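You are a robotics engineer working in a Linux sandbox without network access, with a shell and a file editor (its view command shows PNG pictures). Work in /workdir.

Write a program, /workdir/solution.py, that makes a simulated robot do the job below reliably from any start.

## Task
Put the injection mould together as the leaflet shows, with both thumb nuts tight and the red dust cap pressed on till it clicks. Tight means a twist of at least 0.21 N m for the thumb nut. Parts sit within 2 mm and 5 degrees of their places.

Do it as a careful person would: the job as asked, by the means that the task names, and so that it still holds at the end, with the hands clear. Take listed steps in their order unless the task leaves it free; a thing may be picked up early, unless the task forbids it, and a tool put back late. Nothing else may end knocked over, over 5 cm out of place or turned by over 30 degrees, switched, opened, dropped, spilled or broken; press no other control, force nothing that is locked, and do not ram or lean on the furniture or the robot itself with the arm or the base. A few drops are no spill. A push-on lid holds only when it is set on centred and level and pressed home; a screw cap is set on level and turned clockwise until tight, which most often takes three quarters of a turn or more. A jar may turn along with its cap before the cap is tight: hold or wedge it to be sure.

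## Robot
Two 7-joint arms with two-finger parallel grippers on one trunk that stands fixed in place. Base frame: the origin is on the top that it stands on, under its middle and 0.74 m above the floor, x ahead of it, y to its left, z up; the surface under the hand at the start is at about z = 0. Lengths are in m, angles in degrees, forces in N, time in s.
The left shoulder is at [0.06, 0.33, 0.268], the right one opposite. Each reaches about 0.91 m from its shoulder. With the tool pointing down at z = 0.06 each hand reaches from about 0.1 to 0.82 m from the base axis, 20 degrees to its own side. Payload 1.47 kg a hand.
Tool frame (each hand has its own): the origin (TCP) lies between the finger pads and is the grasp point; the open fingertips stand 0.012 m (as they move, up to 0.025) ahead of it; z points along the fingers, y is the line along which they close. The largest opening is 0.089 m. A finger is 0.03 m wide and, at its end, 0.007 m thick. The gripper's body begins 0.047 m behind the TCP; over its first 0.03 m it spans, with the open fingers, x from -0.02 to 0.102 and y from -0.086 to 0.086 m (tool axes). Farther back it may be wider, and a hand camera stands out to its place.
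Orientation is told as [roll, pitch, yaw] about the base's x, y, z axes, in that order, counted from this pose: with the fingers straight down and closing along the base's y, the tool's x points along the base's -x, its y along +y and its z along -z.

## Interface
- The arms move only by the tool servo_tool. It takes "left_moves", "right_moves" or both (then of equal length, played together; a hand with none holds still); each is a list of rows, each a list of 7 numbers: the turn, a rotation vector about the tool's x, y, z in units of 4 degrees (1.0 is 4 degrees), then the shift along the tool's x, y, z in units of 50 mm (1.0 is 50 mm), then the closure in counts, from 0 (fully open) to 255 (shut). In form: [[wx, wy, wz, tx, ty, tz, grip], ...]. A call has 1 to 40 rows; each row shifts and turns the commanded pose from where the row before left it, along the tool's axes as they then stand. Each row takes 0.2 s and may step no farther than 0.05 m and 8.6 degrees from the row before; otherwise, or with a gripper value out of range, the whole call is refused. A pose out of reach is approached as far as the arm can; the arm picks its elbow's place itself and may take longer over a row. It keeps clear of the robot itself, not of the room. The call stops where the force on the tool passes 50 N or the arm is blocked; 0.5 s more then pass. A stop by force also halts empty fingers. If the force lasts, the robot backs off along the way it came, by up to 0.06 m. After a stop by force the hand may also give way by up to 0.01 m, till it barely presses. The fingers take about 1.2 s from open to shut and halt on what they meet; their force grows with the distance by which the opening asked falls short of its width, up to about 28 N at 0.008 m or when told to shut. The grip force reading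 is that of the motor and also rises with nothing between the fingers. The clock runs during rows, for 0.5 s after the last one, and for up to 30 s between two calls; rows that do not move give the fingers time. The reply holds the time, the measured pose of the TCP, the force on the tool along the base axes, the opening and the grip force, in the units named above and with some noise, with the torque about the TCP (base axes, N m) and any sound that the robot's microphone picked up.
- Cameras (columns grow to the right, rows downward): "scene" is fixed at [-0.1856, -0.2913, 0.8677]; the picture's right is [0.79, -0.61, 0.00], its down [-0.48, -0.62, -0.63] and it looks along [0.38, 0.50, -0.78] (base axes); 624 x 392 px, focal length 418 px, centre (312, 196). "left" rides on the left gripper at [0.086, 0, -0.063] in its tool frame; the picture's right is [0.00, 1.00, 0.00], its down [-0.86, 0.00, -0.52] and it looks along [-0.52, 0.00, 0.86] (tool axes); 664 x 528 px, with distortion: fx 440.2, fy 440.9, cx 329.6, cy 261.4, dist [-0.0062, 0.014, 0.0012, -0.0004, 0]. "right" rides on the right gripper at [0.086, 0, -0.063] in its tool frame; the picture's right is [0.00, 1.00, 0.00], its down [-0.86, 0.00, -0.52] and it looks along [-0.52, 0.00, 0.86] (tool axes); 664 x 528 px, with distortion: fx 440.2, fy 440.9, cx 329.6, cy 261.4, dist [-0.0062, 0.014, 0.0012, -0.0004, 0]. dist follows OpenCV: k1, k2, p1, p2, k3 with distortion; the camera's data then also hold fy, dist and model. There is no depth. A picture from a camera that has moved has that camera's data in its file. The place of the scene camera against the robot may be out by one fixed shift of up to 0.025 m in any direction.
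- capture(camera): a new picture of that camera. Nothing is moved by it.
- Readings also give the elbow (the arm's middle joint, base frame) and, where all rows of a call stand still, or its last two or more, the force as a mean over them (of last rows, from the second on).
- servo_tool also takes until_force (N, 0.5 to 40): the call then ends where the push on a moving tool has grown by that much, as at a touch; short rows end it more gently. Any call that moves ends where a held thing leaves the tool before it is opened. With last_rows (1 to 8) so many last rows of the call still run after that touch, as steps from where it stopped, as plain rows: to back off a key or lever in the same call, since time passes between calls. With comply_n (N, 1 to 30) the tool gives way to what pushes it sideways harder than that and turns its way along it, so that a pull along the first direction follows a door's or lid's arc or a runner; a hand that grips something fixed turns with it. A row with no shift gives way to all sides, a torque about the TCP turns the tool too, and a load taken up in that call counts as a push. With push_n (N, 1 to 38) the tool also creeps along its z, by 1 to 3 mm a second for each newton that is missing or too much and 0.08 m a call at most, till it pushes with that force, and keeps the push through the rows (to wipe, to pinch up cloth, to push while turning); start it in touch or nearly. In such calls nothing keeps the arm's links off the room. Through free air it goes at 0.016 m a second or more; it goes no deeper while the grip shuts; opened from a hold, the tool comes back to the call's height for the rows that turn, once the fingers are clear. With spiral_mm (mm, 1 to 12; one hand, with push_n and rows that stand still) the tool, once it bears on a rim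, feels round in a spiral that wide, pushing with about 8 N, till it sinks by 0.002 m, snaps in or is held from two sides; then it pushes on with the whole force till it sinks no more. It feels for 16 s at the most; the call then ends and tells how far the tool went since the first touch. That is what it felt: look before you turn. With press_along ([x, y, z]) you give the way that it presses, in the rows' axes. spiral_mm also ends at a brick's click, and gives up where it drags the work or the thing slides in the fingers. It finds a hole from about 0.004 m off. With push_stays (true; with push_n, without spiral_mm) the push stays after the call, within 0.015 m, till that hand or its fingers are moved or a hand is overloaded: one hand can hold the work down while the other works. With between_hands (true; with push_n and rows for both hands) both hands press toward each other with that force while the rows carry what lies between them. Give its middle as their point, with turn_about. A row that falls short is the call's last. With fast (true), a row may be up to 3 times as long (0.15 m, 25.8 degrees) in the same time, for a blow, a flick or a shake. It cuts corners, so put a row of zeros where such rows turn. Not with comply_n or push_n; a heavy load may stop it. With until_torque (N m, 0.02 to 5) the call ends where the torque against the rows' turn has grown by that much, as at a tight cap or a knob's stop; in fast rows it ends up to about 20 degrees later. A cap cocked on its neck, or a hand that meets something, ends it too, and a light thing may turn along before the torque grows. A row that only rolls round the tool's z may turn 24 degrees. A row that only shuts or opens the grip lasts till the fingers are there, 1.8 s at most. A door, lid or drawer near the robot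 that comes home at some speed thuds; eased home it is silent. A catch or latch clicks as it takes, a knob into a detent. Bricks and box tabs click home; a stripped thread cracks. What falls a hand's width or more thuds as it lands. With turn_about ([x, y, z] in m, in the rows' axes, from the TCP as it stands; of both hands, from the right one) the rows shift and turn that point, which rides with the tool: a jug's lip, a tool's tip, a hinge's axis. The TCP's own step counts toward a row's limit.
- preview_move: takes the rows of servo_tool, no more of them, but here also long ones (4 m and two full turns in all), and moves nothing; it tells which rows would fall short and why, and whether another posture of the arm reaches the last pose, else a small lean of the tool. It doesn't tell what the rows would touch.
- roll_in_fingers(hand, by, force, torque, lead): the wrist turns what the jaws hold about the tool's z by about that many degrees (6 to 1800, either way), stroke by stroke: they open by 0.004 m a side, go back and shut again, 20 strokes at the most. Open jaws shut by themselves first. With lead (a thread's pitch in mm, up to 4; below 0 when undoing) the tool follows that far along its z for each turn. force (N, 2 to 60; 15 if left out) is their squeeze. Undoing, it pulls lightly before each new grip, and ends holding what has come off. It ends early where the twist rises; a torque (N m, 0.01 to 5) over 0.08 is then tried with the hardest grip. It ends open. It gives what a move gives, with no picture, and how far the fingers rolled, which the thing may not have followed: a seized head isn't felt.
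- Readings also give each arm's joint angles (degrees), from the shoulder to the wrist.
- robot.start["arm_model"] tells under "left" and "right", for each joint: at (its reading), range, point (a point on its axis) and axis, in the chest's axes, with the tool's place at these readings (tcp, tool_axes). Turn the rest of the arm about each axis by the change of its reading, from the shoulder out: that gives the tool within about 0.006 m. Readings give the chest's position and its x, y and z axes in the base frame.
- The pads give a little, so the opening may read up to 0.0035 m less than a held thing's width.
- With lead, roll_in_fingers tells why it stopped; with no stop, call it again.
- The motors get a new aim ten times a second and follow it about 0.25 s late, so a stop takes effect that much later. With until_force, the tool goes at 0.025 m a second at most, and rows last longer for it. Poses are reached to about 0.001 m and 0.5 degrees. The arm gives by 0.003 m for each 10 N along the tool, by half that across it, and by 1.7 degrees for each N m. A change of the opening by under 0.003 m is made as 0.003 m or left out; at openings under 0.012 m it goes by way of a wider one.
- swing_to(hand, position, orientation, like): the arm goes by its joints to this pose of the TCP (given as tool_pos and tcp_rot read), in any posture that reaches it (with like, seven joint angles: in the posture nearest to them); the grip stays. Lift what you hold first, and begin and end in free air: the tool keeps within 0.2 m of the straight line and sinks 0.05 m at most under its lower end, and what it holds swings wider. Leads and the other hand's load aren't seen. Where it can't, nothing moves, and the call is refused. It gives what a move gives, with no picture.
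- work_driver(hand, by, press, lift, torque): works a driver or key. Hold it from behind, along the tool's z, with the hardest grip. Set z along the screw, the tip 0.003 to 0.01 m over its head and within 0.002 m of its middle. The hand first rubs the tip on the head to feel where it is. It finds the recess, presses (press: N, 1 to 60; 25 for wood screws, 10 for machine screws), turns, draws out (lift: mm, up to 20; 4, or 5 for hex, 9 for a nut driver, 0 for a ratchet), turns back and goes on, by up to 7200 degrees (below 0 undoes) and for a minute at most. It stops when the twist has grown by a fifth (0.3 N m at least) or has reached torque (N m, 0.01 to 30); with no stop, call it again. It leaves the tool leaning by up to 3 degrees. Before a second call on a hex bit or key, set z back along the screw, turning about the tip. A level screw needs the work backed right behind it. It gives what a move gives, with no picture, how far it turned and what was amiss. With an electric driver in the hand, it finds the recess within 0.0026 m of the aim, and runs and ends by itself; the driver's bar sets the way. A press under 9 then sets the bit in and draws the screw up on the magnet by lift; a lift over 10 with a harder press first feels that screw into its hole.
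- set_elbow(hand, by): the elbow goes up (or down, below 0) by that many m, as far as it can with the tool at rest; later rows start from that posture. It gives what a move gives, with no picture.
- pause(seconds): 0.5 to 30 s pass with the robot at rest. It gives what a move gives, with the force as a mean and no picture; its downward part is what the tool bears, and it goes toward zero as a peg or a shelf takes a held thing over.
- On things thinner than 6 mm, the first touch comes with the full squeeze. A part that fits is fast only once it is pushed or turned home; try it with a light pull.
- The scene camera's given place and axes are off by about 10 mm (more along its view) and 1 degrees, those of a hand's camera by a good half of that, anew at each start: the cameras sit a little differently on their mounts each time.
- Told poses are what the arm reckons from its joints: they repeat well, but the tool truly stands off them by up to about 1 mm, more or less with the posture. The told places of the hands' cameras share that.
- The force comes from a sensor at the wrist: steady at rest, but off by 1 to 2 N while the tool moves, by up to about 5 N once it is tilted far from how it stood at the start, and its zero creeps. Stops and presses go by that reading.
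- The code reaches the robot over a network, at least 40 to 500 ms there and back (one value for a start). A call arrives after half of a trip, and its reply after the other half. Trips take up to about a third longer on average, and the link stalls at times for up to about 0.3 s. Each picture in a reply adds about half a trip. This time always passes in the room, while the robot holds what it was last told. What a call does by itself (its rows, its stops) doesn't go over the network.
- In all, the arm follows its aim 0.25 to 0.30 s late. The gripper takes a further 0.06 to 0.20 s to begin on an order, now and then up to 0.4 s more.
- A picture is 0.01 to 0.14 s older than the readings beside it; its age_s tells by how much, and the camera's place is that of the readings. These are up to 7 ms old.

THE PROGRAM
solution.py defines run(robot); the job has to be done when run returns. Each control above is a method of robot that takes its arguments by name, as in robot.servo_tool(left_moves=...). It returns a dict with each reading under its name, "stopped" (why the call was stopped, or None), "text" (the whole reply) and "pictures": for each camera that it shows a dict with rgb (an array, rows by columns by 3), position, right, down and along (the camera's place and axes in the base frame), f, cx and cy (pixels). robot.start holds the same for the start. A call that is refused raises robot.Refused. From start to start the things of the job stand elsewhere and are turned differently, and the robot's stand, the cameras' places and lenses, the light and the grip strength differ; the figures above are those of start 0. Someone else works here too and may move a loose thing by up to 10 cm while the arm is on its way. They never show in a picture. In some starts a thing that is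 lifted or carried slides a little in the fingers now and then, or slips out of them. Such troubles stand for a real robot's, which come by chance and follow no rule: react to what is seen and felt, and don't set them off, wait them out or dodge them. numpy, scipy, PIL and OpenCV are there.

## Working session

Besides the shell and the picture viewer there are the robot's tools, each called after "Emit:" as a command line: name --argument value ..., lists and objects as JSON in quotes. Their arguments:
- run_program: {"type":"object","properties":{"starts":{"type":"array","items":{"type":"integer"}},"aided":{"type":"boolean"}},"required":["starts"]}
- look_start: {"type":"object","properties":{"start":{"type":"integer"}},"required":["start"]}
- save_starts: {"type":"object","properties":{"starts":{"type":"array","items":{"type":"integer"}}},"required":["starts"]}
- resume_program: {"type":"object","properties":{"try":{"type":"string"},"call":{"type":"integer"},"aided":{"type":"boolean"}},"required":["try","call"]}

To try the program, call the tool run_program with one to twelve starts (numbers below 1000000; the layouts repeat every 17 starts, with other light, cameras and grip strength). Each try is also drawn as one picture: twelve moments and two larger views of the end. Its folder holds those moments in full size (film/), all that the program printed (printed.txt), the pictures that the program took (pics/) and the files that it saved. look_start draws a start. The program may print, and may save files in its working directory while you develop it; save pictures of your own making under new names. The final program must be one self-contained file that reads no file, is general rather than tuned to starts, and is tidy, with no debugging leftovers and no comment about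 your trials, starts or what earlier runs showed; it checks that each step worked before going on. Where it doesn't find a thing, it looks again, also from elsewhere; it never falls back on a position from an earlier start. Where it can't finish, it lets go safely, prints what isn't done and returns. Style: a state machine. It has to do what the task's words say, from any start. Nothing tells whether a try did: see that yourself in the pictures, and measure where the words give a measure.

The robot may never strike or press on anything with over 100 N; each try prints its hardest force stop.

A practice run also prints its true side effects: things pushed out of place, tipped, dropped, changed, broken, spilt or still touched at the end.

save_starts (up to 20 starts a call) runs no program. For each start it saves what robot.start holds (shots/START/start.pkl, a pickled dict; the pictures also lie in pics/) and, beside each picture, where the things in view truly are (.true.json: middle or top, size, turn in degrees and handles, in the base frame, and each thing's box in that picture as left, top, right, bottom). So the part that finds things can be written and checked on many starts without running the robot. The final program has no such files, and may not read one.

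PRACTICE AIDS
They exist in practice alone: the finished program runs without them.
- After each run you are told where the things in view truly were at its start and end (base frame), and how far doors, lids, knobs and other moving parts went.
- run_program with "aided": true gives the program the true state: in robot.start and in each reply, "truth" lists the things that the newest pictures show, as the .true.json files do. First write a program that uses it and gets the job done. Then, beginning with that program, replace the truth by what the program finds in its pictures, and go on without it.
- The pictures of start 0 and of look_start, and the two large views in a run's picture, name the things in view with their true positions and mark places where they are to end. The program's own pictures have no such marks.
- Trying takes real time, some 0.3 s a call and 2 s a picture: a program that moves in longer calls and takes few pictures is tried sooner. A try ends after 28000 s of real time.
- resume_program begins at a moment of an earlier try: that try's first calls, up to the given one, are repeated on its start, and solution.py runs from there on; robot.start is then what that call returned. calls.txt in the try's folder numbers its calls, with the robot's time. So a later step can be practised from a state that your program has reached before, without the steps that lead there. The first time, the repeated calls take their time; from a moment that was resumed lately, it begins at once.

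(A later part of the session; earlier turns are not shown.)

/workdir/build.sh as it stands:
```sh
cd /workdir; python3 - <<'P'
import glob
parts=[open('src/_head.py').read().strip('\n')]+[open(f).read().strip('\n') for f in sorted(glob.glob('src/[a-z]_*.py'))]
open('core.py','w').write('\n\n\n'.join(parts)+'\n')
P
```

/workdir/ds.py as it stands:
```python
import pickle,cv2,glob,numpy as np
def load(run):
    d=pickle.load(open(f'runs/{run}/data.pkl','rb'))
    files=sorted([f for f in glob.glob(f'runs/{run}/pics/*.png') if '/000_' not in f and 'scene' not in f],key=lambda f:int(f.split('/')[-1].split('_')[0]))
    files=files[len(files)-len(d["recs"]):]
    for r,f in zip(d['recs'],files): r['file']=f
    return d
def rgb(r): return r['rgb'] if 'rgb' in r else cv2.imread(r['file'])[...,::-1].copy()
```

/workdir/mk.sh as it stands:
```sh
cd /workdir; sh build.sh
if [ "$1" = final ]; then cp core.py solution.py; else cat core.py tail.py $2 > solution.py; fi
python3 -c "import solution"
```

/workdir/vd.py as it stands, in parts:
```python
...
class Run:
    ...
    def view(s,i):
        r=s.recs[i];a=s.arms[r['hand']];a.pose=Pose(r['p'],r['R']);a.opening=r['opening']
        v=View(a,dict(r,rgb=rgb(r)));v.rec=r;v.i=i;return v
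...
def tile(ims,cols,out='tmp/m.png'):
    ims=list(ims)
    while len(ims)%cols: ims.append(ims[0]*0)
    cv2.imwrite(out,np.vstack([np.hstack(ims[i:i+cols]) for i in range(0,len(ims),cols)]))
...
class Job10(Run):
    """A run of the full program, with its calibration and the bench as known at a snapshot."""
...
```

```bash
cd /workdir && grep -v "gauge\|truth-est\|RECOVER\|   call" runs/019_start33/log.txt | cut -c1-200 | head -120
```

```text
== core pin [372.4  -8.7  10. ] tilt 0 left hd 100 lean -0 c 17.60 SHIFT cpu 1
255 0s pic0 APPROACH
260 467s pic1 GRASP
264 476s pic2 CARRY
carry: the cavity plate is not in the fingers
273 494s pic3 SEARCH
   new cavity plate[420.4   0.1  10. ]/0 gone [] missing [] cpu 5
== core pin [334.7 -14.    4. ] tilt 90 left hd 175 lean -0 c 9.86 SHIFT cpu 1
286 512s pic7 APPROACH
291 523s pic8 GRASP
295 531s pic9 CARRY
305 550s pic10 SET_DOWN
309 561s pic10 SEARCH
   new core pin[394.3 224.2   4. ]/90 gone [] missing [] cpu 9
== core pin [394.3 224.2   4. ] tilt 90 right hd 150 lean 26 c 5.68 SHIFT cpu 0
322 583s pic14 APPROACH
335 616s pic15 GRASP
339 625s pic16 CARRY
350 648s pic17 SET_DOWN
354 659s pic17 SEARCH
   new core pin[443.9 275.1  22. ]/0 gone [] missing [] cpu 9
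== core pin [443.9 275.1  22. ] tilt 0 left hd 0 lean -0 c 0.69  cpu 0
375 696s pic21 APPROACH
380 712s pic22 GRASP
384 720s pic23 CARRY
397 740s pic24 INSERT
399 746s pic24 VERIFY
== guide pillar [304.1 190.7  21. ] tilt 0 left hd 0 lean -0 c 0.77  cpu 1
402 749s pic25 APPROACH
407 756s pic26 GRASP
411 763s pic27 CARRY
420 779s pic28 INSERT
423 792s pic28 VERIFY
== guide pillar [265.1 122.4  21. ] tilt 0 left hd 0 lean -0 c 0.79  cpu 1
426 794s pic29 APPROACH
432 803s pic30 GRASP
436 810s pic31 CARRY
445 826s pic32 INSERT
447 832s pic32 VERIFY
== guide pillar [455.6 153.5  21. ] tilt 0 left hd 45 lean -0 c 0.80  cpu 0
450 834s pic33 APPROACH
456 842s pic34 GRASP
460 850s pic35 CARRY
469 866s pic36 INSERT
471 872s pic36 VERIFY
== guide pillar [ 93.2 233.5  21. ] tilt 0 right hd -75 lean 20 c 2.94  cpu 1
474 874s pic37 APPROACH
490 904s pic38 GRASP
494 911s pic39 CARRY
507 935s pic40 INSERT
509 941s pic40 VERIFY
512 943s pic41 INSPECT
== cavity plate [420.4   0.1  10. ] tilt 0 left hd 90 lean -0 c 0.67  cpu 0
520 956s pic43 APPROACH
535 985s pic44 GRASP
539 994s pic45 CARRY
547 1008s pic46 INSERT
549 1014s pic46 VERIFY
== thumb nut [ 376.9 -156.4    9. ] tilt 0 right hd 135 lean -0 c 0.41  cpu 1
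552 1017s pic47 APPROACH
567 1045s pic48 GRASP
571 1053s pic49 CARRY
580 1067s pic50 INSERT
582 1072s pic50 VERIFY
585 1074s pic51 TIGHTEN
== thumb nut [ 203.1 -142.5    9. ] tilt 0 left hd -135 lean -0 c 0.36  cpu 0
610 1246s pic54 APPROACH
630 1287s pic55 GRASP
634 1295s pic56 CARRY
carry: stopped in row 4 (left hand): the held thing left the tool; the commanded pose is now the measured one
recover: the thumb nut is not in the fingers
639 1305s pic56 SEARCH
   new thumb nut[ 204.  -142.7    9. ]/0 gone [] missing [] cpu 11
== thumb nut [ 204.  -142.7    9. ] tilt 0 left hd 165 lean -0 c 0.39  cpu 1
653 1328s pic60 APPROACH
658 1344s pic61 GRASP
662 1353s pic62 CARRY
carry: stopped in row 5 (left hand): the held thing left the tool; the commanded pose is now the measured one
recover: the thumb nut is not in the fingers
667 1363s pic62 SEARCH
   new thumb nut[219.7 -98.1   9. ]/180 gone [] missing [] cpu 11
== thumb nut [219.7 -98.1   9. ] tilt 180 left hd -165 lean 32 c 11.61 SHIFT cpu 1
681 1388s pic66 APPROACH
686 1404s pic67 GRASP
690 1413s pic68 CARRY
704 1438s pic69 SET_DOWN
708 1450s pic69 SEARCH
   new thumb nut[419.4   0.7  14. ]/90 gone [] missing [] cpu 16
== thumb nut [419.4   0.7  14. ] tilt 90 right hd 90 lean 26 c 4.91 SHIFT cpu 1
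721 1468s pic73 APPROACH
742 1523s pic74 GRASP
746 1531s pic75 CARRY
767 1564s pic76 SET_DOWN
771 1575s pic76 SEARCH
   new thumb nut[419.5  -0.1   9. ]/0 gone [] missing [] cpu 14
== thumb nut [419.5  -0.1   9. ] tilt 0 left hd 30 lean -0 c 0.40  cpu 1
787 1603s pic80 APPROACH
801 1646s pic81 GRASP
805 1654s pic82 CARRY
814 1668s pic83 INSERT
816 1673s pic83 VERIFY
819 1675s pic84 TIGHTEN
== sprue bush [ 433.2 -282.7   20. ] tilt 0 right hd -120 lean -0 c 0.63  cpu 0
863 1897s pic88 APPROACH
869 1906s pic89 GRASP
873 1913s pic90 CARRY
886 1932s pic91 INSERT
888 1938s pic91 VERIFY
== locating ring [ 175.8 -322.2    5. ] tilt 0 left hd 0 lean 26 c 2.19  cpu 1
891 1940s pic92 APPROACH
910 1975s pic93 GRASP
914 1984s pic94 CARRY
929 2007s pic95 INSERT
931 2013s pic95 VERIFY
== dust cap [ 470.6 -195.9    6.2] tilt 0 right hd 165 lean -0 c 0.85  cpu 1
934 2016s pic96 APPROACH
952 2051s pic97 GRASP
956 2059s pic98 CARRY
965 2074s pic99 INSERT
967 2079s pic99 VERIFY
```

```bash
cd /workdir && python3 mkres.py 016_start31 431
```

```text
resume at call 431
```

Emit:
resume_program --try "016_start31" --call 431 --aided true

```text
start 31: the program ran to its end; ended at 880 s after 34 calls; force stops 0; side effects: none; picture: runs/020_start31/film.png
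truly, at the start (base frame, m): guide pillar middle [0.298, 0.117, 0.021], turned 9.0 degrees; guide pillar middle [0.315, -0.154, 0.021], turned 176.0 degrees; guide pillar middle [0.402, -0.074, 0.021], turned 59.0 degrees; guide pillar middle [0.287, 0.2, 0.021], turned -93.0 degrees; core insert middle [0.158, -0.077, 0.016], turned -14.0 degrees; core pin middle [0.102, -0.439, 0.027], turned -120.0 degrees; core insert middle [0.287, 0.029, 0.016], turned 32.0 degrees; core pin middle [0.079, -0.477, 0.027], turned -120.0 degrees; cavity plate middle [0.35, -0.294, 0.01], turned 87.0 degrees; sprue bush middle [0.161, -0.579, 0.02], turned 78.0 degrees; locating ring middle [0.427, -0.409, 0.005], turned 42.0 degrees; dust cap middle [0.334, -0.631, 0.006], turned -72.0 degrees; thumb nut middle [0.27, -0.572, 0.009], turned 115.0 degrees; thumb nut middle [0.284, -0.504, 0.009], turned -106.0 degrees; mould leaflet middle [0.543, -0.132, 0.133], turned -91.0 degrees; pillar block middle [0.21, 0.055, 0.008], turned -90.0 degrees
truly, at the end (base frame, m): guide pillar middle [0.281, -0.272, 0.006], turned 7.0 degrees; guide pillar middle [0.246, -0.174, 0.033], turned 176.0 degrees; guide pillar middle [0.246, -0.286, 0.033], turned 59.0 degrees; guide pillar middle [0.214, -0.174, 0.033], turned -107.0 degrees; core insert middle [0.23, -0.203, 0.028], turned 31.0 degrees; core insert middle [0.231, -0.257, 0.028], turned 52.0 degrees; cavity plate middle [0.35, -0.294, 0.01], turned 87.0 degrees; sprue bush middle [0.161, -0.579, 0.02], turned 78.0 degrees; locating ring middle [0.427, -0.409, 0.005], turned 42.0 degrees; dust cap middle [0.334, -0.631, 0.006], turned -72.0 degrees; thumb nut middle [0.27, -0.572, 0.009], turned 115.0 degrees; thumb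 nut middle [0.284, -0.504, 0.009], turned -106.0 degrees
Not done: guide pillar, cavity plate, thumb nut, thumb nut, sprue bush, locating ring, dust cap. setbacks 1
```

```bash
cd /workdir && cat runs/020_start31/log.txt | cut -c1-250; python3 - <<'E'
from vd import *
r=Job10('020_start31')
tile([r.view(i).rgb[::-1,::-1,::-1][:440,110:550].copy() for i in range(min(6,len(r.recs)))],3)
E
```

```text
== guide pillar [ 349.9 -294.1   10. ] tilt 0 right hd 87 lean -0 c 16.39 SHIFT cpu 2
431 0s pic0 APPROACH
approach: the guide pillar is no longer where it was
448 831s pic1 RECOVER
449 834s pic1 SEARCH
   new guide pillar[ 281.1 -272.     6. ]/90 gone [] missing [] cpu 15
No guide pillar is within reach.
462 856s pic5 FINISH
Not done: guide pillar, cavity plate, thumb nut, thumb nut, sprue bush, locating ring, dust cap.
```

View /workdir/tmp/m.png

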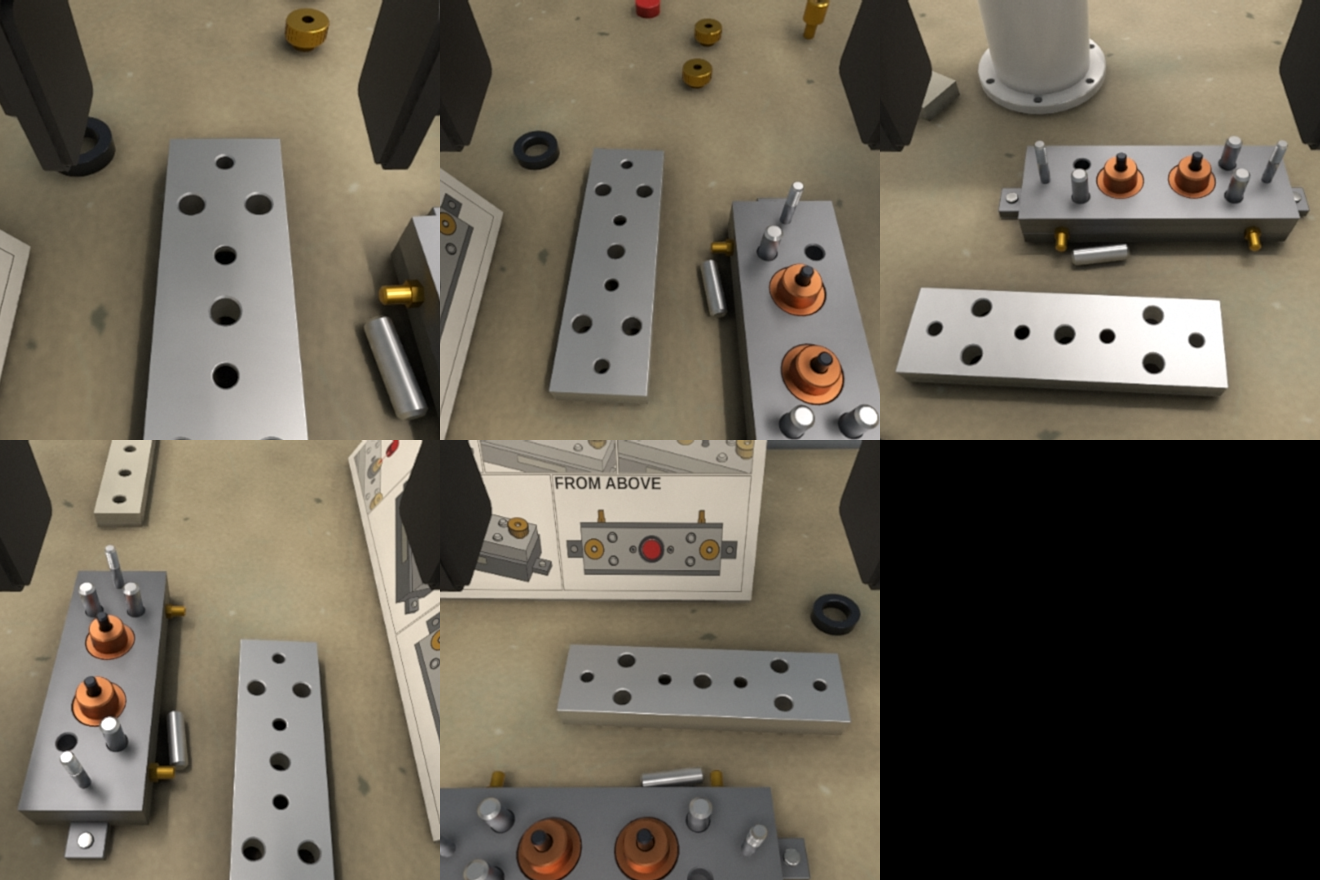

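```bash
cd /workdir && sh mk.sh dev
```

```text
(no output)
```

Emit:
run_program --starts '[36,37,38,39,40,41,42,43,44,45,46,47]' --aided true

```text
start 36: the program ran to its end; ended at 1666 s after 867 calls; force stops 0; side effects: none; picture: runs/021_start36/film.png
truly, at the start (base frame, m): guide pillar middle [0.196, 0.564, 0.021], turned -101.0 degrees; guide pillar middle [0.349, 0.474, 0.021], turned -113.0 degrees; guide pillar middle [0.1, 0.547, 0.021], turned 86.0 degrees; guide pillar middle [0.315, 0.488, 0.021], turned 29.0 degrees; core insert middle [0.202, 0.37, 0.016], turned 166.0 degrees; core pin middle [0.337, -0.038, 0.027], turned -125.0 degrees; core insert middle [0.426, 0.448, 0.016], turned -30.0 degrees; core pin middle [0.312, -0.074, 0.027], turned -125.0 degrees; cavity plate middle [0.42, 0.24, 0.01], turned 65.0 degrees; sprue bush middle [0.181, 0.188, 0.02], turned 153.0 degrees; locating ring middle [0.277, 0.035, 0.005], turned -148.0 degrees; dust cap middle [0.097, 0.111, 0.006], turned -78.0 degrees; thumb nut middle [0.414, -0.195, 0.009], turned -66.0 degrees; thumb nut middle [0.448, -0.026, 0.009], turned -63.0 degrees; new impeller middle [0.06, 0.855, 0.007], turned -90.0 degrees; pin block middle [0.31, -0.077, 0.008], turned -125.0 degrees
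truly, at the end (base frame, m): guide pillar middle [0.296, 0.164, 0.033], turned -72.0 degrees; guide pillar middle [0.264, 0.164, 0.033], turned -95.0 degrees; guide pillar middle [0.264, 0.276, 0.033], turned -20.0 degrees; guide pillar middle [0.296, 0.276, 0.033], turned -59.0 degrees; core pin middle [0.28, 0.247, 0.034], turned -88.0 degrees; core insert middle [0.28, 0.247, 0.028], turned -89.0 degrees; core pin middle [0.281, 0.193, 0.034], turned -8.0 degrees; cavity plate middle [0.28, 0.22, 0.04], turned 90.0 degrees; sprue bush middle [0.28, 0.22, 0.05], turned 138.0 degrees; locating ring middle [0.28, 0.22, 0.055], turned -135.0 degrees; dust cap middle [0.28, 0.22, 0.068], turned -108.0 degrees; thumb nut middle [0.28, 0.303, 0.059], turned -128.0 degrees; thumb nut middle [0.28, 0.137, 0.059], turned -73.0 degrees
The mould is assembled. setbacks 10

start 37: the program ran to its end; ended at 1512 s after 669 calls; force stops 0; side effects: none; picture: runs/021_start37/film.png
truly, at the start (base frame, m): guide pillar middle [0.201, 0.322, 0.021], turned -137.0 degrees; guide pillar middle [0.458, 0.184, 0.021], turned 35.0 degrees; guide pillar middle [0.408, 0.089, 0.021], turned -91.0 degrees; guide pillar middle [0.44, 0.141, 0.021], turned 103.0 degrees; core insert middle [0.123, 0.239, 0.016], turned 20.0 degrees; core pin middle [0.265, -0.319, 0.027], turned -82.0 degrees; core insert middle [0.406, 0.205, 0.016], turned -96.0 degrees; core pin middle [0.271, -0.363, 0.027], turned -82.0 degrees; cavity plate middle [0.368, -0.092, 0.01], turned -86.0 degrees; sprue bush middle [0.338, -0.4, 0.02], turned 70.0 degrees; locating ring middle [0.173, -0.367, 0.005], turned -124.0 degrees; dust cap middle [0.455, -0.18, 0.006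], turned 27.0 degrees; thumb nut middle [0.46, 0.07, 0.009], turned -129.0 degrees; thumb nut middle [0.375, -0.293, 0.009], turned -141.0 degrees; mould leaflet middle [0.609, -0.034, 0.133], turned -89.0 degrees; pillar block middle [0.26, 0.205, 0.008], turned -90.0 degrees
truly, at the end (base frame, m): guide pillar middle [0.264, -0.136, 0.033], turned -107.0 degrees; guide pillar middle [0.296, -0.024, 0.033], turned 50.0 degrees; guide pillar middle [0.296, -0.136, 0.033], turned -166.0 degrees; guide pillar middle [0.264, -0.024, 0.033], turned 117.0 degrees; core pin middle [0.28, -0.053, 0.034], turned 9.0 degrees; core pin middle [0.28, -0.107, 0.034], turned -34.0 degrees; cavity plate middle [0.28, -0.079, 0.04], turned -90.0 degrees; locating ring middle [0.28, -0.08, 0.055], turned -49.0 degrees; dust cap middle [0.28, -0.079, 0.067], turned 12.0 degrees; thumb nut middle [0.28, -0.163, 0.059], turned -162.0 degrees; thumb nut middle [0.28, 0.003, 0.059], turned -75.0 degrees
The mould is assembled. setbacks 0

start 38: the program ran to its end; ended at 1346 s after 607 calls; force stops 0; side effects: none; picture: runs/021_start38/film.png
truly, at the start (base frame, m): guide pillar middle [0.325, 0.275, 0.021], turned 4.0 degrees; core insert middle [0.403, 0.282, 0.016], turned 8.0 degrees; core insert middle [0.444, 0.472, 0.016], turned 169.0 degrees; cavity plate middle [0.395, 0.037, 0.01], turned 67.0 degrees; sprue bush middle [0.091, -0.149, 0.02], turned -29.0 degrees; locating ring middle [0.419, -0.185, 0.005], turned -167.0 degrees; dust cap middle [0.174, 0.008, 0.006], turned -114.0 degrees; thumb nut middle [0.191, 0.136, 0.009], turned 45.0 degrees; thumb nut middle [0.347, -0.135, 0.009], turned -55.0 degrees; pillar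 block middle [0.26, 0.405, 0.008], turned -90.0 degrees; mould leaflet middle [0.589, 0.179, 0.133], turned -94.0 degrees; pin block middle [0.281, -0.184, 0.008], turned -85.0 degrees
truly, at the end (base frame, m): guide pillar middle [0.296, 0.064, 0.033], turned -67.0 degrees; guide pillar middle [0.264, 0.064, 0.033], turned 83.0 degrees; guide pillar middle [0.296, 0.176, 0.033], turned -149.0 degrees; guide pillar middle [0.264, 0.176, 0.033], turned 57.0 degrees; core pin middle [0.28, 0.147, 0.034], turned 6.0 degrees; core insert middle [0.28, 0.093, 0.028], turned 157.0 degrees; core pin middle [0.28, 0.093, 0.034], turned 6.0 degrees; cavity plate middle [0.28, 0.12, 0.04], turned 90.0 degrees; locating ring middle [0.28, 0.12, 0.055], turned 179.0 degrees; dust cap middle [0.28, 0.12, 0.067], turned -54.0 degrees; thumb nut middle [0.28, 0.203, 0.059], turned 1.0 degrees; thumb nut middle [0.28, 0.037, 0.059], turned -91.0 degrees
The mould is assembled. setbacks 0

start 39: the program ran to its end; ended at 1311 s after 607 calls; force stops 0; side effects: none; picture: runs/021_start39/film.png
truly, at the start (base frame, m): guide pillar middle [0.168, 0.249, 0.021], turned 83.0 degrees; guide pillar middle [0.392, 0.272, 0.021], turned 135.0 degrees; guide pillar middle [0.276, 0.451, 0.021], turned 160.0 degrees; core insert middle [0.183, 0.093, 0.016], turned 3.0 degrees; core insert middle [0.118, 0.136, 0.016], turned -10.0 degrees; cavity plate middle [0.389, -0.062, 0.01], turned 86.0 degrees; sprue bush middle [0.266, -0.187, 0.02], turned 16.0 degrees; locating ring middle [0.432, 0.173, 0.005], turned -33.0 degrees; dust cap middle [0.275, -0.251, 0.006], turned -50.0 degrees; thumb nut middle [0.455, -0.365, 0.009], turned -21.0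 degrees; thumb nut middle [0.4, -0.243, 0.009], turned -45.0 degrees; mould leaflet middle [0.595, -0.105, 0.133], turned -94.0 degrees; pillar block middle [0.26, 0.305, 0.008], turned -90.0 degrees; pin block middle [0.15, -0.123, 0.008], turned -88.0 degrees
truly, at the end (base frame, m): guide pillar middle [0.264, -0.036, 0.033], turned 38.0 degrees; guide pillar middle [0.296, 0.076, 0.033], turned 46.0 degrees; guide pillar middle [0.264, 0.076, 0.033], turned 22.0 degrees; guide pillar middle [0.296, -0.036, 0.033], turned 54.0 degrees; core pin middle [0.28, 0.047, 0.034], turned -43.0 degrees; core insert middle [0.28, -0.006, 0.028], turned -6.0 degrees; core pin middle [0.28, -0.007, 0.034], turned -48.0 degrees; cavity plate middle [0.28, 0.021, 0.04], turned 90.0 degrees; locating ring middle [0.28, 0.02, 0.055], turned -31.0 degrees; dust cap middle [0.281, 0.02, 0.067], turned -34.0 degrees; thumb nut middle [0.28, 0.103, 0.059], turned -46.0 degrees; thumb nut middle [0.28, -0.063, 0.059], turned 6.0 degrees
The mould is assembled. setbacks 0

start 40: the program ran to its end; ended at 1523 s after 700 calls; force stops 0; side effects: none; picture: runs/021_start40/film.png
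truly, at the start (base frame, m): guide pillar middle [0.17, 0.264, 0.021], turned 170.0 degrees; guide pillar middle [0.185, 0.012, 0.021], turned 135.0 degrees; guide pillar middle [0.149, 0.004, 0.021], turned 39.0 degrees; guide pillar middle [0.484, 0.177, 0.021], turned 124.0 degrees; core insert middle [0.338, 0.171, 0.016], turned 129.0 degrees; core pin middle [0.33, -0.32, 0.027], turned -111.0 degrees; core insert middle [0.5, 0.118, 0.016], turned -178.0 degrees; core pin middle [0.315, -0.361, 0.027], turned -111.0 degrees; cavity plate middle [0.368, -0.073, 0.01], turned -90.0 degrees; sprue bush middle [0.344, -0.244, 0.02], turned 58.0 degrees; locating ring middle [0.459, -0.409, 0.005], turned 112.0 degrees; dust cap middle [0.439, -0.136, 0.006], turned -52.0 degrees; thumb nut middle [0.231, -0.209, 0.009], turned -70.0 degrees; mould leaflet middle [0.6, -0.146, 0.133], turned -90.0 degrees; pillar block middle [0.26, 0.205, 0.008], turned -90.0 degrees; pin block middle [0.313, -0.365, 0.008], turned -111.0 degrees
truly, at the end (base frame, m): guide pillar middle [0.296, -0.136, 0.033], turned 45.0 degrees; guide pillar middle [0.264, -0.136, 0.033], turned -10.0 degrees; core insert middle [0.28, -0.107, 0.028], turned 143.0 degrees; core pin middle [0.28, -0.054, 0.034], turned -20.0 degrees; core insert middle [0.28, -0.053, 0.028], turned 158.0 degrees; core pin middle [0.28, -0.107, 0.034], turned -116.0 degrees; cavity plate middle [0.281, -0.08, 0.04], turned -90.0 degrees; sprue bush middle [0.281, -0.08, 0.05], turned 44.0 degrees; locating ring middle [0.281, -0.08, 0.055], turned 171.0 degrees; dust cap middle [0.281, -0.08, 0.067], turned -52.0 degrees; thumb nut middle [0.28, -0.163, 0.059], turned -63.0 degrees; thumb nut middle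 [0.28, 0.003, 0.059], turned -141.0 degrees
The mould is assembled. setbacks 3

start 41: the program ran to its end; ended at 1233 s after 613 calls; force stops 0; side effects: none; picture: runs/021_start41/film.png
truly, at the start (base frame, m): guide pillar middle [0.406, 0.316, 0.021], turned 126.0 degrees; guide pillar middle [0.406, 0.376, 0.021], turned -170.0 degrees; guide pillar middle [0.327, -0.01, 0.021], turned 131.0 degrees; guide pillar middle [0.133, 0.036, 0.021], turned 4.0 degrees; core insert middle [0.429, 0.208, 0.016], turned -101.0 degrees; core pin middle [0.346, -0.123, 0.027], turned -119.0 degrees; core insert middle [0.324, 0.137, 0.016], turned -171.0 degrees; core pin middle [0.325, -0.162, 0.027], turned -119.0 degrees; cavity plate middle [0.413, 0.051, 0.01], turned -82.0 degrees; sprue bush middle [0.108, -0.011, 0.02], turned 95.0 degrees; locating ring middle [0.331, -0.289, 0.005], turned -118.0 degrees; dust cap middle [0.434, -0.353, 0.006], turned -123.0 degrees; thumb nut middle [0.369, -0.448, 0.009], turned -92.0 degrees; thumb nut middle [0.233, -0.124, 0.009], turned -143.0 degrees; pin block middle [0.323, -0.165, 0.008], turned -119.0 degrees; pillar block middle [0.26, 0.305, 0.008], turned -90.0 degrees
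truly, at the end (base frame, m): guide pillar middle [0.296, 0.076, 0.033], turned 37.0 degrees; guide pillar middle [0.264, 0.076, 0.033], turned 100.0 degrees; guide pillar middle [0.264, -0.036, 0.033], turned 56.0 degrees; guide pillar middle [0.296, -0.036, 0.033], turned -86.0 degrees; core pin middle [0.28, 0.047, 0.034], turned -74.0 degrees; core insert middle [0.28, 0.047, 0.028], turned -170.0 degrees; core pin middle [0.28, -0.007, 0.034], turned -74.0 degrees; cavity plate middle [0.281, 0.02, 0.04], turned -90.0 degrees; sprue bush middle [0.281, 0.02, 0.05], turned 171.0 degrees; locating ring middle [0.281, 0.02, 0.055], turned -57.0 degrees; dust cap middle [0.281, 0.02, 0.067], turned -93.0 degrees; thumb nut middle [0.28, 0.103, 0.059], turned 46.0 degrees; thumb nut middle [0.28, -0.063, 0.059], turned -146.0 degrees
The mould is assembled. setbacks 0

start 42: the program ran to its end; ended at 1770 s after 867 calls; force stops 0; side effects: none; picture: runs/021_start42/film.png
truly, at the start (base frame, m): guide pillar middle [0.406, 0.307, 0.021], turned 11.0 degrees; guide pillar middle [0.214, 0.179, 0.021], turned 102.0 degrees; guide pillar middle [0.236, 0.46, 0.021], turned 20.0 degrees; guide pillar middle [0.187, 0.409, 0.021], turned 37.0 degrees; core insert middle [0.172, 0.089, 0.016], turned -109.0 degrees; core pin middle [0.258, -0.211, 0.027], turned -89.0 degrees; core insert middle [0.35, 0.379, 0.016], turned 69.0 degrees; core pin middle [0.259, -0.255, 0.027], turned -89.0 degrees; cavity plate middle [0.343, -0.213, 0.01], turned 89.0 degrees; sprue bush middle [0.459, -0.369, 0.02], turned 116.0 degrees; locating ring middle [0.19, 0.024, 0.005], turned 26.0 degrees; dust cap middle [0.151, -0.263, 0.006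], turned 37.0 degrees; thumb nut middle [0.377, -0.069, 0.009], turned -161.0 degrees; thumb nut middle [0.387, -0.369, 0.009], turned -157.0 degrees; mould leaflet middle [0.554, 0.054, 0.133], turned -86.0 degrees; pillar block middle [0.26, 0.305, 0.008], turned -90.0 degrees
truly, at the end (base frame, m): guide pillar middle [0.296, 0.076, 0.033], turned -17.0 degrees; guide pillar middle [0.296, -0.036, 0.033], turned -3.0 degrees; guide pillar middle [0.264, -0.036, 0.033], turned -120.0 degrees; guide pillar middle [0.264, 0.076, 0.033], turned -22.0 degrees; core pin middle [0.279, -0.007, 0.034], turned -88.0 degrees; core pin middle [0.279, 0.047, 0.034], turned -58.0 degrees; cavity plate middle [0.28, 0.021, 0.04], turned 90.0 degrees; sprue bush middle [0.28, 0.021, 0.05], turned -138.0 degrees; locating ring middle [0.281, 0.021, 0.055], turned 53.0 degrees; dust cap middle [0.28, 0.021, 0.067], turned 64.0 degrees; thumb nut middle [0.28, 0.103, 0.059], turned -121.0 degrees; thumb nut middle [0.28, -0.063, 0.059], turned -105.0 degrees
The mould is assembled. setbacks 9

start 43: the program ran to its end; ended at 1318 s after 595 calls; force stops 0; side effects: none; picture: runs/021_start43/film.png
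truly, at the start (base frame, m): guide pillar middle [0.197, -0.014, 0.021], turned 27.0 degrees; guide pillar middle [0.32, 0.04, 0.021], turned 142.0 degrees; guide pillar middle [0.46, 0.077, 0.021], turned -130.0 degrees; guide pillar middle [0.437, -0.146, 0.021], turned -83.0 degrees; core insert middle [0.429, 0.213, 0.016], turned 22.0 degrees; core pin middle [0.211, -0.351, 0.027], turned -115.0 degrees; core insert middle [0.373, 0.027, 0.016], turned -53.0 degrees; cavity plate middle [0.158, -0.151, 0.01], turned 109.0 degrees; sprue bush middle [0.372, -0.237, 0.02], turned 31.0 degrees; locating ring middle [0.554, -0.367, 0.005], turned 69.0 degrees; dust cap middle [0.322, -0.36, 0.006], turned 60.0 degrees; thumb nut middle [0.397, -0.431, 0.009], turned 49.0 degrees; thumb nut middle [0.388, -0.496, 0.009], turned -65.0 degrees; mould leaflet middle [0.611, -0.033, 0.133], turned -90.0 degrees; pillar block middle [0.26, 0.155, 0.008], turned -90.0 degrees; pin block middle [0.191, -0.394, 0.008], turned -115.0 degrees
truly, at the end (base frame, m): guide pillar middle [0.296, -0.074, 0.033], turned -62.0 degrees; guide pillar middle [0.264, -0.074, 0.033], turned 142.0 degrees; guide pillar middle [0.264, -0.186, 0.033], turned -70.0 degrees; guide pillar middle [0.296, -0.186, 0.033], turned -142.0 degrees; core pin middle [0.28, -0.103, 0.034], turned -68.0 degrees; cavity plate middle [0.28, -0.13, 0.04], turned 90.0 degrees; sprue bush middle [0.28, -0.13, 0.05], turned 61.0 degrees; locating ring middle [0.28, -0.13, 0.055], turned 143.0 degrees; dust cap middle [0.28, -0.13, 0.067], turned 76.0 degrees; thumb nut middle [0.28, -0.047, 0.059], turned 57.0 degrees; thumb nut middle [0.28, -0.213, 0.059], turned -41.0 degrees
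The mould is assembled. setbacks 0

start 44: the program ran to its end; ended at 1222 s after 603 calls; force stops 0; side effects: none; picture: runs/021_start44/film.png
truly, at the start (base frame, m): guide pillar middle [0.345, 0.233, 0.021], turned 90.0 degrees; guide pillar middle [0.417, 0.25, 0.021], turned 60.0 degrees; guide pillar middle [0.205, 0.349, 0.021], turned -36.0 degrees; guide pillar middle [0.156, 0.256, 0.021], turned 10.0 degrees; core insert middle [0.223, 0.158, 0.016], turned 46.0 degrees; core pin middle [0.358, -0.149, 0.027], turned -88.0 degrees; core insert middle [0.342, 0.284, 0.016], turned 170.0 degrees; core pin middle [0.36, -0.193, 0.027], turned -88.0 degrees; cavity plate middle [0.398, 0.004, 0.01], turned 100.0 degrees; sprue bush middle [0.197, -0.077, 0.02], turned 100.0 degrees; locating ring middle [0.175, 0.048, 0.005], turned 77.0 degrees; dust cap middle [0.268, -0.142, 0.006], turned 18.0 degrees; thumb nut middle [0.27, -0.267, 0.009], turned 86.0 degrees; thumb nut middle [0.125, -0.18, 0.009], turned 165.0 degrees; pillar block middle [0.26, 0.305, 0.008], turned -90.0 degrees; mould leaflet middle [0.59, 0.024, 0.133], turned -88.0 degrees
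truly, at the end (base frame, m): guide pillar middle [0.296, -0.036, 0.033], turned 15.0 degrees; guide pillar middle [0.296, 0.076, 0.033], turned -30.0 degrees; guide pillar middle [0.264, -0.036, 0.033], turned -81.0 degrees; guide pillar middle [0.264, 0.076, 0.033], turned 84.0 degrees; core pin middle [0.28, 0.047, 0.034], turned -27.0 degrees; core pin middle [0.28, -0.007, 0.034], turned -27.0 degrees; cavity plate middle [0.28, 0.02, 0.04], turned 90.0 degrees; locating ring middle [0.28, 0.02, 0.055], turned 32.0 degrees; dust cap middle [0.28, 0.02, 0.067], turned 77.0 degrees; thumb nut middle [0.28, 0.103, 0.059], turned 125.0 degrees; thumb nut middle [0.28, -0.063, 0.059], turned 173.0 degrees
The mould is assembled. setbacks 0

start 45: the program ran to its end; ended at 1603 s after 783 calls; force stops 0; side effects: none; picture: runs/021_start45/film.png
truly, at the start (base frame, m): guide pillar middle [0.414, 0.309, 0.021], turned 168.0 degrees; guide pillar middle [0.454, 0.3, 0.021], turned -64.0 degrees; guide pillar middle [0.287, 0.154, 0.021], turned 46.0 degrees; guide pillar middle [0.372, 0.137, 0.021], turned 160.0 degrees; core insert middle [0.155, 0.05, 0.016], turned -144.0 degrees; core pin middle [0.193, -0.137, 0.027], turned -96.0 degrees; core insert middle [0.295, 0.257, 0.016], turned 61.0 degrees; core pin middle [0.188, -0.181, 0.027], turned -96.0 degrees; cavity plate middle [0.349, -0.093, 0.01], turned 66.0 degrees; sprue bush middle [0.363, -0.348, 0.02], turned 88.0 degrees; locating ring middle [0.423, -0.275, 0.005], turned 110.0 degrees; dust cap middle [0.337, -0.242, 0.006], turned -132.0 degrees; thumb nut middle [0.358, -0.307, 0.009], turned 0.0 degrees; mould leaflet middle [0.566, -0.049, 0.133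], turned -92.0 degrees; pin block middle [0.187, -0.185, 0.008], turned -96.0 degrees; pillar block middle [0.21, 0.355, 0.008], turned -90.0 degrees
truly, at the end (base frame, m): guide pillar middle [0.246, 0.014, 0.033], turned 93.0 degrees; guide pillar middle [0.214, 0.014, 0.033], turned -45.0 degrees; core insert middle [0.23, 0.043, 0.028], turned 121.0 degrees; core pin middle [0.23, 0.043, 0.034], turned -79.0 degrees; cavity plate middle [0.23, 0.07, 0.04], turned 90.0 degrees; locating ring middle [0.231, 0.07, 0.055], turned 96.0 degrees; dust cap middle [0.231, 0.07, 0.067], turned -146.0 degrees; thumb nut middle [0.23, -0.013, 0.059], turned -15.0 degrees; thumb nut middle [0.23, 0.153, 0.059], turned -25.0 degrees
The mould is assembled. setbacks 8

start 46: the program ran to its end; ended at 1282 s after 653 calls; force stops 0; side effects: none; picture: runs/021_start46/film.png
truly, at the start (base frame, m): guide pillar middle [0.431, 0.157, 0.021], turned 74.0 degrees; guide pillar middle [0.275, 0.397, 0.021], turned -149.0 degrees; guide pillar middle [0.209, 0.179, 0.021], turned 125.0 degrees; guide pillar middle [0.369, 0.254, 0.021], turned -117.0 degrees; core insert middle [0.17, -0.024, 0.016], turned -49.0 degrees; core pin middle [0.369, -0.214, 0.027], turned -74.0 degrees; core insert middle [0.375, 0.127, 0.016], turned -161.0 degrees; core pin middle [0.381, -0.257, 0.027], turned -74.0 degrees; cavity plate middle [0.392, -0.049, 0.01], turned -97.0 degrees; sprue bush middle [0.458, -0.202, 0.02], turned 51.0 degrees; locating ring middle [0.381, -0.419, 0.005], turned -168.0 degrees; dust cap middle [0.185, -0.177, 0.006], turned 42.0 degrees; thumb nut middle [0.198, -0.118, 0.009], turned -14.0 degrees; thumb nut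 middle [0.166, -0.405, 0.009], turned 177.0 degrees; pillar block middle [0.26, 0.255, 0.008], turned -90.0 degrees; mould leaflet middle [0.602, -0.047, 0.133], turned -94.0 degrees
truly, at the end (base frame, m): guide pillar middle [0.296, 0.026, 0.033], turned 59.0 degrees; guide pillar middle [0.264, -0.086, 0.033], turned 167.0 degrees; guide pillar middle [0.296, -0.086, 0.033], turned 79.0 degrees; guide pillar middle [0.264, 0.026, 0.033], turned 153.0 degrees; core pin middle [0.28, -0.003, 0.034], turned 1.0 degrees; core insert middle [0.28, -0.057, 0.028], turned 142.0 degrees; core pin middle [0.28, -0.057, 0.034], turned 1.0 degrees; cavity plate middle [0.281, -0.03, 0.04], turned -90.0 degrees; locating ring middle [0.28, -0.03, 0.055], turned -153.0 degrees; dust cap middle [0.281, -0.03, 0.067], turned 72.0 degrees; thumb nut middle [0.28, 0.053, 0.059], turned 31.0 degrees; thumb nut middle [0.28, -0.113, 0.059], turned -135.0 degrees
The mould is assembled. setbacks 0

start 47: the program ran to its end; ended at 1398 s after 617 calls; force stops 0; side effects: none; picture: runs/021_start47/film.png
truly, at the start (base frame, m): guide pillar middle [0.474, 0.219, 0.021], turned 37.0 degrees; guide pillar middle [0.421, 0.269, 0.021], turned -105.0 degrees; guide pillar middle [0.4, 0.388, 0.021], turned 46.0 degrees; core insert middle [0.481, 0.346, 0.016], turned 110.0 degrees; core insert middle [0.177, 0.047, 0.016], turned 175.0 degrees; cavity plate middle [0.394, 0.142, 0.01], turned 101.0 degrees; sprue bush middle [0.328, -0.169, 0.02], turned -177.0 degrees; locating ring middle [0.315, -0.357, 0.005], turned -36.0 degrees; dust cap middle [0.338, -0.099, 0.006], turned 108.0 degrees; thumb nut middle [0.405, -0.064, 0.009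], turned -118.0 degrees; thumb nut middle [0.223, -0.328, 0.009], turned -97.0 degrees; mould leaflet middle [0.61, 0.019, 0.133], turned -92.0 degrees; pillar block middle [0.26, 0.355, 0.008], turned -90.0 degrees; pin block middle [0.195, -0.13, 0.008], turned -52.0 degrees
truly, at the end (base frame, m): guide pillar middle [0.264, 0.126, 0.033], turned 52.0 degrees; guide pillar middle [0.296, 0.014, 0.033], turned -180.0 degrees; guide pillar middle [0.264, 0.014, 0.033], turned 37.0 degrees; core insert middle [0.28, 0.043, 0.028], turned 97.0 degrees; core pin middle [0.28, 0.043, 0.034], turned -6.0 degrees; core insert middle [0.28, 0.097, 0.028], turned -174.0 degrees; core pin middle [0.28, 0.097, 0.034], turned 9.0 degrees; cavity plate middle [0.281, 0.07, 0.04], turned 90.0 degrees; locating ring middle [0.281, 0.07, 0.055], turned 24.0 degrees; dust cap middle [0.28, 0.07, 0.067], turned 168.0 degrees; thumb nut middle [0.28, 0.153, 0.059], turned -112.0 degrees; thumb nut middle [0.28, -0.013, 0.059], turned -89.0 degrees
The mould is assembled. setbacks 0
```

```bash
cd /workdir; cat dig.sh; sh dig.sh 021 | cut -c1-190
```

```text
# digest of the setbacks in a batch
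for d in runs/$1_start*; do echo "#### $d"; awk '/^==/{last=$0;shown=0} /^[a-z_]+: |REFUSED|0 N \(the r|^No |Trace/{if(!shown){print substr(last,1,100);shown=1}; print "  " substr($0,1,120)} /^   new/&&shown{print substr($0,1,130)} /SHIFT/{print substr($0,1,100);shown=1}' $d/log.txt | uniq -c | cut -c6- ; done
#### runs/021_start36
 1 == core pin [336.5 -37.7  27. ] tilt 0 right hd 0 lean -0 c 0.74  cpu 1
 1   carry: stopped in row 2 (right hand): the held thing left the tool; the commanded pose is now the measured one
 1   recover: the core pin is not in the fingers
 1    new core pin[336.6 -37.8  27. ]/0 gone [] missing [] cpu 7
 1 == core pin [311.7 -73.5  27. ] tilt 0 right hd 0 lean -0 c 0.73  cpu 0
 1   carry: stopped (right hand): the held thing left the tool; the commanded pose is now the measured one
 1   recover: the core pin is not in the fingers
 1    new core pin[288.7 141.   34. ]/90 gone [] missing [] cpu 9
 1 == core pin [288.7 141.   34. ] tilt 90 left hd 141 lean -58 c 6.89 SHIFT cpu 0
 1   carry: stopped in row 2 (left hand): the held thing left the tool; the commanded pose is now the measured one
 1   recover: the core pin is not in the fingers
 1    new core pin[296.1 162.9  34. ]/90 gone [] missing [] cpu 10
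 1 == core pin [296.1 162.9  34. ] tilt 90 left hd -32 lean 32 c 5.79 SHIFT cpu 0
 1    new core pin[394.8  49.2  22. ]/0 gone [] missing [] cpu 9
 1 == guide pillar [348.6 474.   21. ] tilt 0 left hd 0 lean -0 c 0.76  cpu 1
 1   carry: stopped (left hand): the held thing left the tool; the commanded pose is now the measured one
 1   recover: the guide pillar is not in the fingers
 1    new guide pillar[368.4 465.6   6. ]/90 gone [] missing [] cpu 9
 1 == guide pillar [368.4 465.6   6. ] tilt 90 left hd 82 lean 32 c 5.27 SHIFT cpu 0
 1    new guide pillar[395.2  50.   21. ]/0 gone [] missing [] cpu 10
#### runs/021_start37
#### runs/021_start38
#### runs/021_start39
#### runs/021_start40
 1 == guide pillar [484. 177.  21.] tilt 0 left hd 0 lean -0 c 0.79  cpu 0
 1   carry: stopped (left hand): the held thing left the tool; the commanded pose is now the measured one
 1   recover: the guide pillar is not in the fingers
 1    new guide pillar[458.2 165.8   6. ]/90 gone [] missing [] cpu 7
 1 == guide pillar [458.2 165.8   6. ] tilt 90 left hd -79 lean 32 c 5.17 SHIFT cpu 1
 1    new guide pillar[395.6 125.4  21. ]/0 gone [] missing [] cpu 9
#### runs/021_start41
#### runs/021_start42
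 1 == guide pillar [235.6 460.3  21. ] tilt 0 left hd 30 lean 12 c 1.31  cpu 1
 1   carry: stopped (left hand): the held thing left the tool; the commanded pose is now the measured one
 1   recover: the guide pillar is not in the fingers
 1    new guide pillar[326.4 280.8   6. ]/90 gone [] missing [] cpu 9
 1 == guide pillar [326.4 280.8   6. ] tilt 90 right hd -71 lean 32 c 5.19 SHIFT cpu 1
 1   carry: stopped in row 4 (right hand): the held thing left the tool; the commanded pose is now the measured one
 1   recover: the guide pillar is not in the fingers
 1    new guide pillar[358.3 262.8   6. ]/90 gone [] missing [] cpu 7
 1 == guide pillar [358.3 262.8   6. ] tilt 90 left hd -82 lean 32 c 5.34 SHIFT cpu 1
 1    new guide pillar[394.6  25.7  21. ]/0 gone [] missing [] cpu 9
 1 == dust cap [ 150.9 -263.6    6.2] tilt 0 left hd 30 lean 20 c 2.43  cpu 2
 1   carry: stopped (left hand): the held thing left the tool; the commanded pose is now the measured one
 1   recover: the dust cap is not in the fingers
 1    new dust cap[349.9 -99.3   6.2]/180 gone [] missing [] cpu 3
 1 == dust cap [349.9 -99.3   6.2] tilt 180 right hd 45 lean 32 c 11.15 SHIFT cpu 1
 1    new dust cap[ 370.7 -148.5   13.9]/90 gone [] missing [] cpu 4
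 1 == dust cap [ 370.7 -148.5   13.9] tilt 90 right hd 150 lean -0 c 4.02 SHIFT cpu 0
 1    new dust cap[ 372.2 -152.1    6.2]/0 gone [] missing [] cpu 4
#### runs/021_start43
#### runs/021_start44
#### runs/021_start45
 1 == thumb nut [  38.7 -208.9    9. ] tilt 0 left hd 135 lean -0 c 1.78  cpu 2
 1      REFUSED 486 swing_to it found no way there; nothing moved
 1   approach: it found no way there; nothing moved
 1 == thumb nut [  38.7 -208.9    9. ] tilt 0 left hd 60 lean -0 c 1.81  cpu 2
 1      REFUSED 499 swing_to it found no way there; nothing moved
 1   carry: it found no way there; nothing moved
 1   carry: stopped (left hand): the held thing left the tool; the commanded pose is now the measured one
 1   recover: the thumb nut is not in the fingers
 1    new thumb nut[ 153.3 -167.3    9. ]/180 gone [] missing [] cpu 5
 1 == thumb nut [ 153.3 -167.3    9. ] tilt 180 left hd 180 lean 32 c 12.65 SHIFT cpu 1
 1   carry: stopped (left hand): the held thing left the tool; the commanded pose is now the measured one
 1   recover: the thumb nut is not in the fingers
 1    new thumb nut[ 286.  -212.4   14. ]/90 gone [] missing [] cpu 8
 1 == thumb nut [ 286.  -212.4   14. ] tilt 90 left hd -147 lean 20 c 5.91 SHIFT cpu 0
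 1   carry: no clear way
 1    new thumb nut[344.3 -75.8   9. ]/0 gone [] missing [] cpu 10
#### runs/021_start46
#### runs/021_start47
```

```bash
cd /workdir && awk '/== thumb nut \[  38.7/{p=1} /== sprue/{p=0} p' runs/021_start45/log.txt | cut -c1-210; grep -n "swing_to" runs/021_start45/calls.txt | sed -n '/^48[0-9]\|^49[0-9]\|^50[0-9]/p' | cut -c1-300 | head -30
```

```text
== thumb nut [  38.7 -208.9    9. ] tilt 0 left hd 135 lean -0 c 1.78  cpu 2
468 933s pic70 APPROACH
   REFUSED 486 swing_to it found no way there; nothing moved
approach: it found no way there; nothing moved
486 968s pic70 RECOVER
== thumb nut [  38.7 -208.9    9. ] tilt 0 left hd 60 lean -0 c 1.81  cpu 2
487 970s pic70 APPROACH
    | truth-est [ 0.1 -0.  -0. ] tilt 0
493 982s pic71 GRASP
   held [-0.1 -0.4 30.3] open 27.9 left hd 60 lean -0 c 1.81  | truth-est [ 0.3 -0.3  0. ] tilt 0
497 989s pic72 CARRY
   REFUSED 499 swing_to it found no way there; nothing moved
carry: it found no way there; nothing moved
499 995s pic72 RECOVER
500 996s pic72 CARRY
   HEARD 503 swing_to thud
   call 504 swing_to {} stopped (left hand): the held thing left the tool; the commanded pose is no tcp [ -99.  -218.2  144.8] F [-0.6, 0.3, 0.7] []
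carry: stopped (left hand): the held thing left the tool; the commanded pose is now the measured one
504 1000s pic72 RECOVER
recover: the thumb nut is not in the fingers
506 1003s pic72 RECOVER
507 1004s pic72 SEARCH
   gauge thumb nut 2 [-0.1 -1.2  1.6] 0.18
   new thumb nut[ 153.3 -167.3    9. ]/180 gone [] missing [] cpu 5
== thumb nut [ 153.3 -167.3    9. ] tilt 180 left hd 180 lean 32 c 12.65 SHIFT cpu 1
530 1044s pic75 APPROACH
    | truth-est [-0.5 -0.4 -0. ] tilt 180
549 1083s pic76 GRASP
   held [-4.9 -0.1 17.4] open 26.0 left hd 180 lean 32 c 12.65  | truth-est [-0.6  0.1  0. ] tilt 180
553 1092s pic77 CARRY
   HEARD 564 swing_to thud
   call 564 swing_to {} stopped (left hand): the held thing left the tool; the commanded pose is no tcp [ 139.7 -154.6  173.7] F [-0.8, -0.4, -0.4] ['heard: thud']
carry: stopped (left hand): the held thing left the tool; the commanded pose is now the measured one
564 1109s pic77 RECOVER
recover: the thumb nut is not in the fingers
566 1111s pic77 RECOVER
567 1113s pic77 SEARCH
   gauge thumb nut 3 [ 0.4 -0.2 -2.1] 0.07
   new thumb nut[ 286.  -212.4   14. ]/90 gone [] missing [] cpu 8
== thumb nut [ 286.  -212.4   14. ] tilt 90 left hd -147 lean 20 c 5.91 SHIFT cpu 0
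580 1133s pic81 APPROACH
    | truth-est [ 0.7  0.3 -1. ] tilt 90
585 1146s pic82 GRASP
   held [-14.9  -0.3  23. ] open 26.0 left hd -146 lean 20 c 5.91  | truth-est [ 1.3  0.9 -1. ] tilt 90
589 1154s pic83 CARRY
carry: no clear way
590 1160s pic83 RECOVER
591 1161s pic83 CARRY
   gauge thumb nut 1 [-0.3  0.2  0.6] 0.73
   held [-14.3  -0.7  22.8] open 26.0 left hd 60 lean -62 c 4.40  | truth-est [ 1.6  0.6 -2.8] tilt 8
603 1180s pic84 SET_DOWN
   call 604 servo_tool {'until_force': 3.0} stopped in row 9 (left hand): the force on the tool changed by as much as w tcp [ 107.6 -158.9   26.6] F [0.0, -0.6, 1.7] []
605 1184s pic84 RECOVER
607 1190s pic84 SEARCH
   gauge thumb nut 4 [ 1.3 -0.7 -2.4] 0.07
   new thumb nut[344.3 -75.8   9. ]/0 gone [] missing [] cpu 10
== thumb nut [344.3 -75.8   9. ] tilt 0 right hd 150 lean -0 c 0.38  cpu 0
620 1208s pic88 APPROACH
    | truth-est [ 0.2  0.7 -0. ] tilt 0
639 1251s pic89 GRASP
   held [ 0.6 -0.  29.5] open 25.6 right hd 150 lean -0 c 0.38  | truth-est [-0.2 -0.1 -0. ] tilt 0
643 1259s pic90 CARRY
   gauge thumb nut 1 [ 0.   0.1 -0. ] 0.84
   held [ 0.6  0.  29.5] open 25.6 right hd 165 lean 0 c 0.36  | truth-est [ 0.3  0.6 -0.3] tilt 0
650 1270s pic91 INSERT
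   call 651 servo_tool {'until_force': 8.0} stopped in row 10 (right hand): the force on the tool changed by as much as tcp [  0.1 -83.   87.1] F [-0.6, -0.1, 0.9] []
652 1274s pic91 VERIFY
   gauge thumb nut 1 [0.  0.3 7.1] 0.86
    | truth-est [ 0.2 -0.6  0. ] tilt 0
655 1277s pic92 TIGHTEN
   gauge thumb nut 1 [-0.2 -0.2  6.9] 0.86
   call 664 roll_in_fingers {'by': 1800}  tcp [  0.3 -82.7  84.2] F [-0.2, -0.1, 0.5] ['fingers rolled: 1130.0', 'strokes: 7']
   gauge thumb nut 1 [0.  0.1 3. ] 0.79
   call 673 roll_in_fingers {'by': 1800} the twist at the wrist rose to the torque asked for tcp [  0.5 -82.8  80.9] F [-0.1, 0.0, 0.4] ['fingers rolled: 1070.0', 'strokes: 8']
   gauge thumb nut 1 [-0.1 -0.1 -0.3] 0.80
480:480 959.3 s swing_to
481:481 960.6 s swing_to
482:482 962.1 s swing_to
483:483 964.5 s swing_to
484:484 966.2 s swing_to
485:485 968.4 s swing_to
487:487 973.6 s swing_to
488:488 978.6 s swing_to
499:499 997.5 s swing_to
500:500 998.5 s swing_to
501:501 999.6 s swing_to
502:502 1000.4 s swing_to
506:506 1006.3 s swing_to
507:507 1008.2 s swing_to
508:508 1010.2 s swing_to
509:509 1012.2 s swing_to
```

```bash
cd /workdir && grep -h -o "the [a-z ]* is not in the fingers" runs/01[01235]_*/log.txt runs/021_*/log.txt | sort | uniq -c; grep -n -A6 "cavity plate is not in the fingers\|DROP cavity" runs/0*/log.txt | cut -c1-200 | grep -v "RECOVER\|SEARCH" | head -70
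```

```text
      9 the core insert is not in the fingers
      4 the core pin is not in the fingers
      4 the dust cap is not in the fingers
     10 the guide pillar is not in the fingers
      1 the locating ring is not in the fingers
      1 the sprue bush is not in the fingers
     11 the thumb nut is not in the fingers
runs/019_start33/log.txt:8:carry: the cavity plate is not in the fingers
runs/019_start33/log.txt-11-   new cavity plate[420.4   0.1  10. ]/0 gone [] missing [] cpu 5
runs/019_start33/log.txt-12-== core pin [334.7 -14.    4. ] tilt 90 left hd 175 lean -0 c 9.86 SHIFT cpu 1
runs/019_start33/log.txt-13-286 512s pic7 APPROACH
runs/019_start33/log.txt-14-    | truth-est [ 0.2 -0.4 -0. ] tilt 90
```

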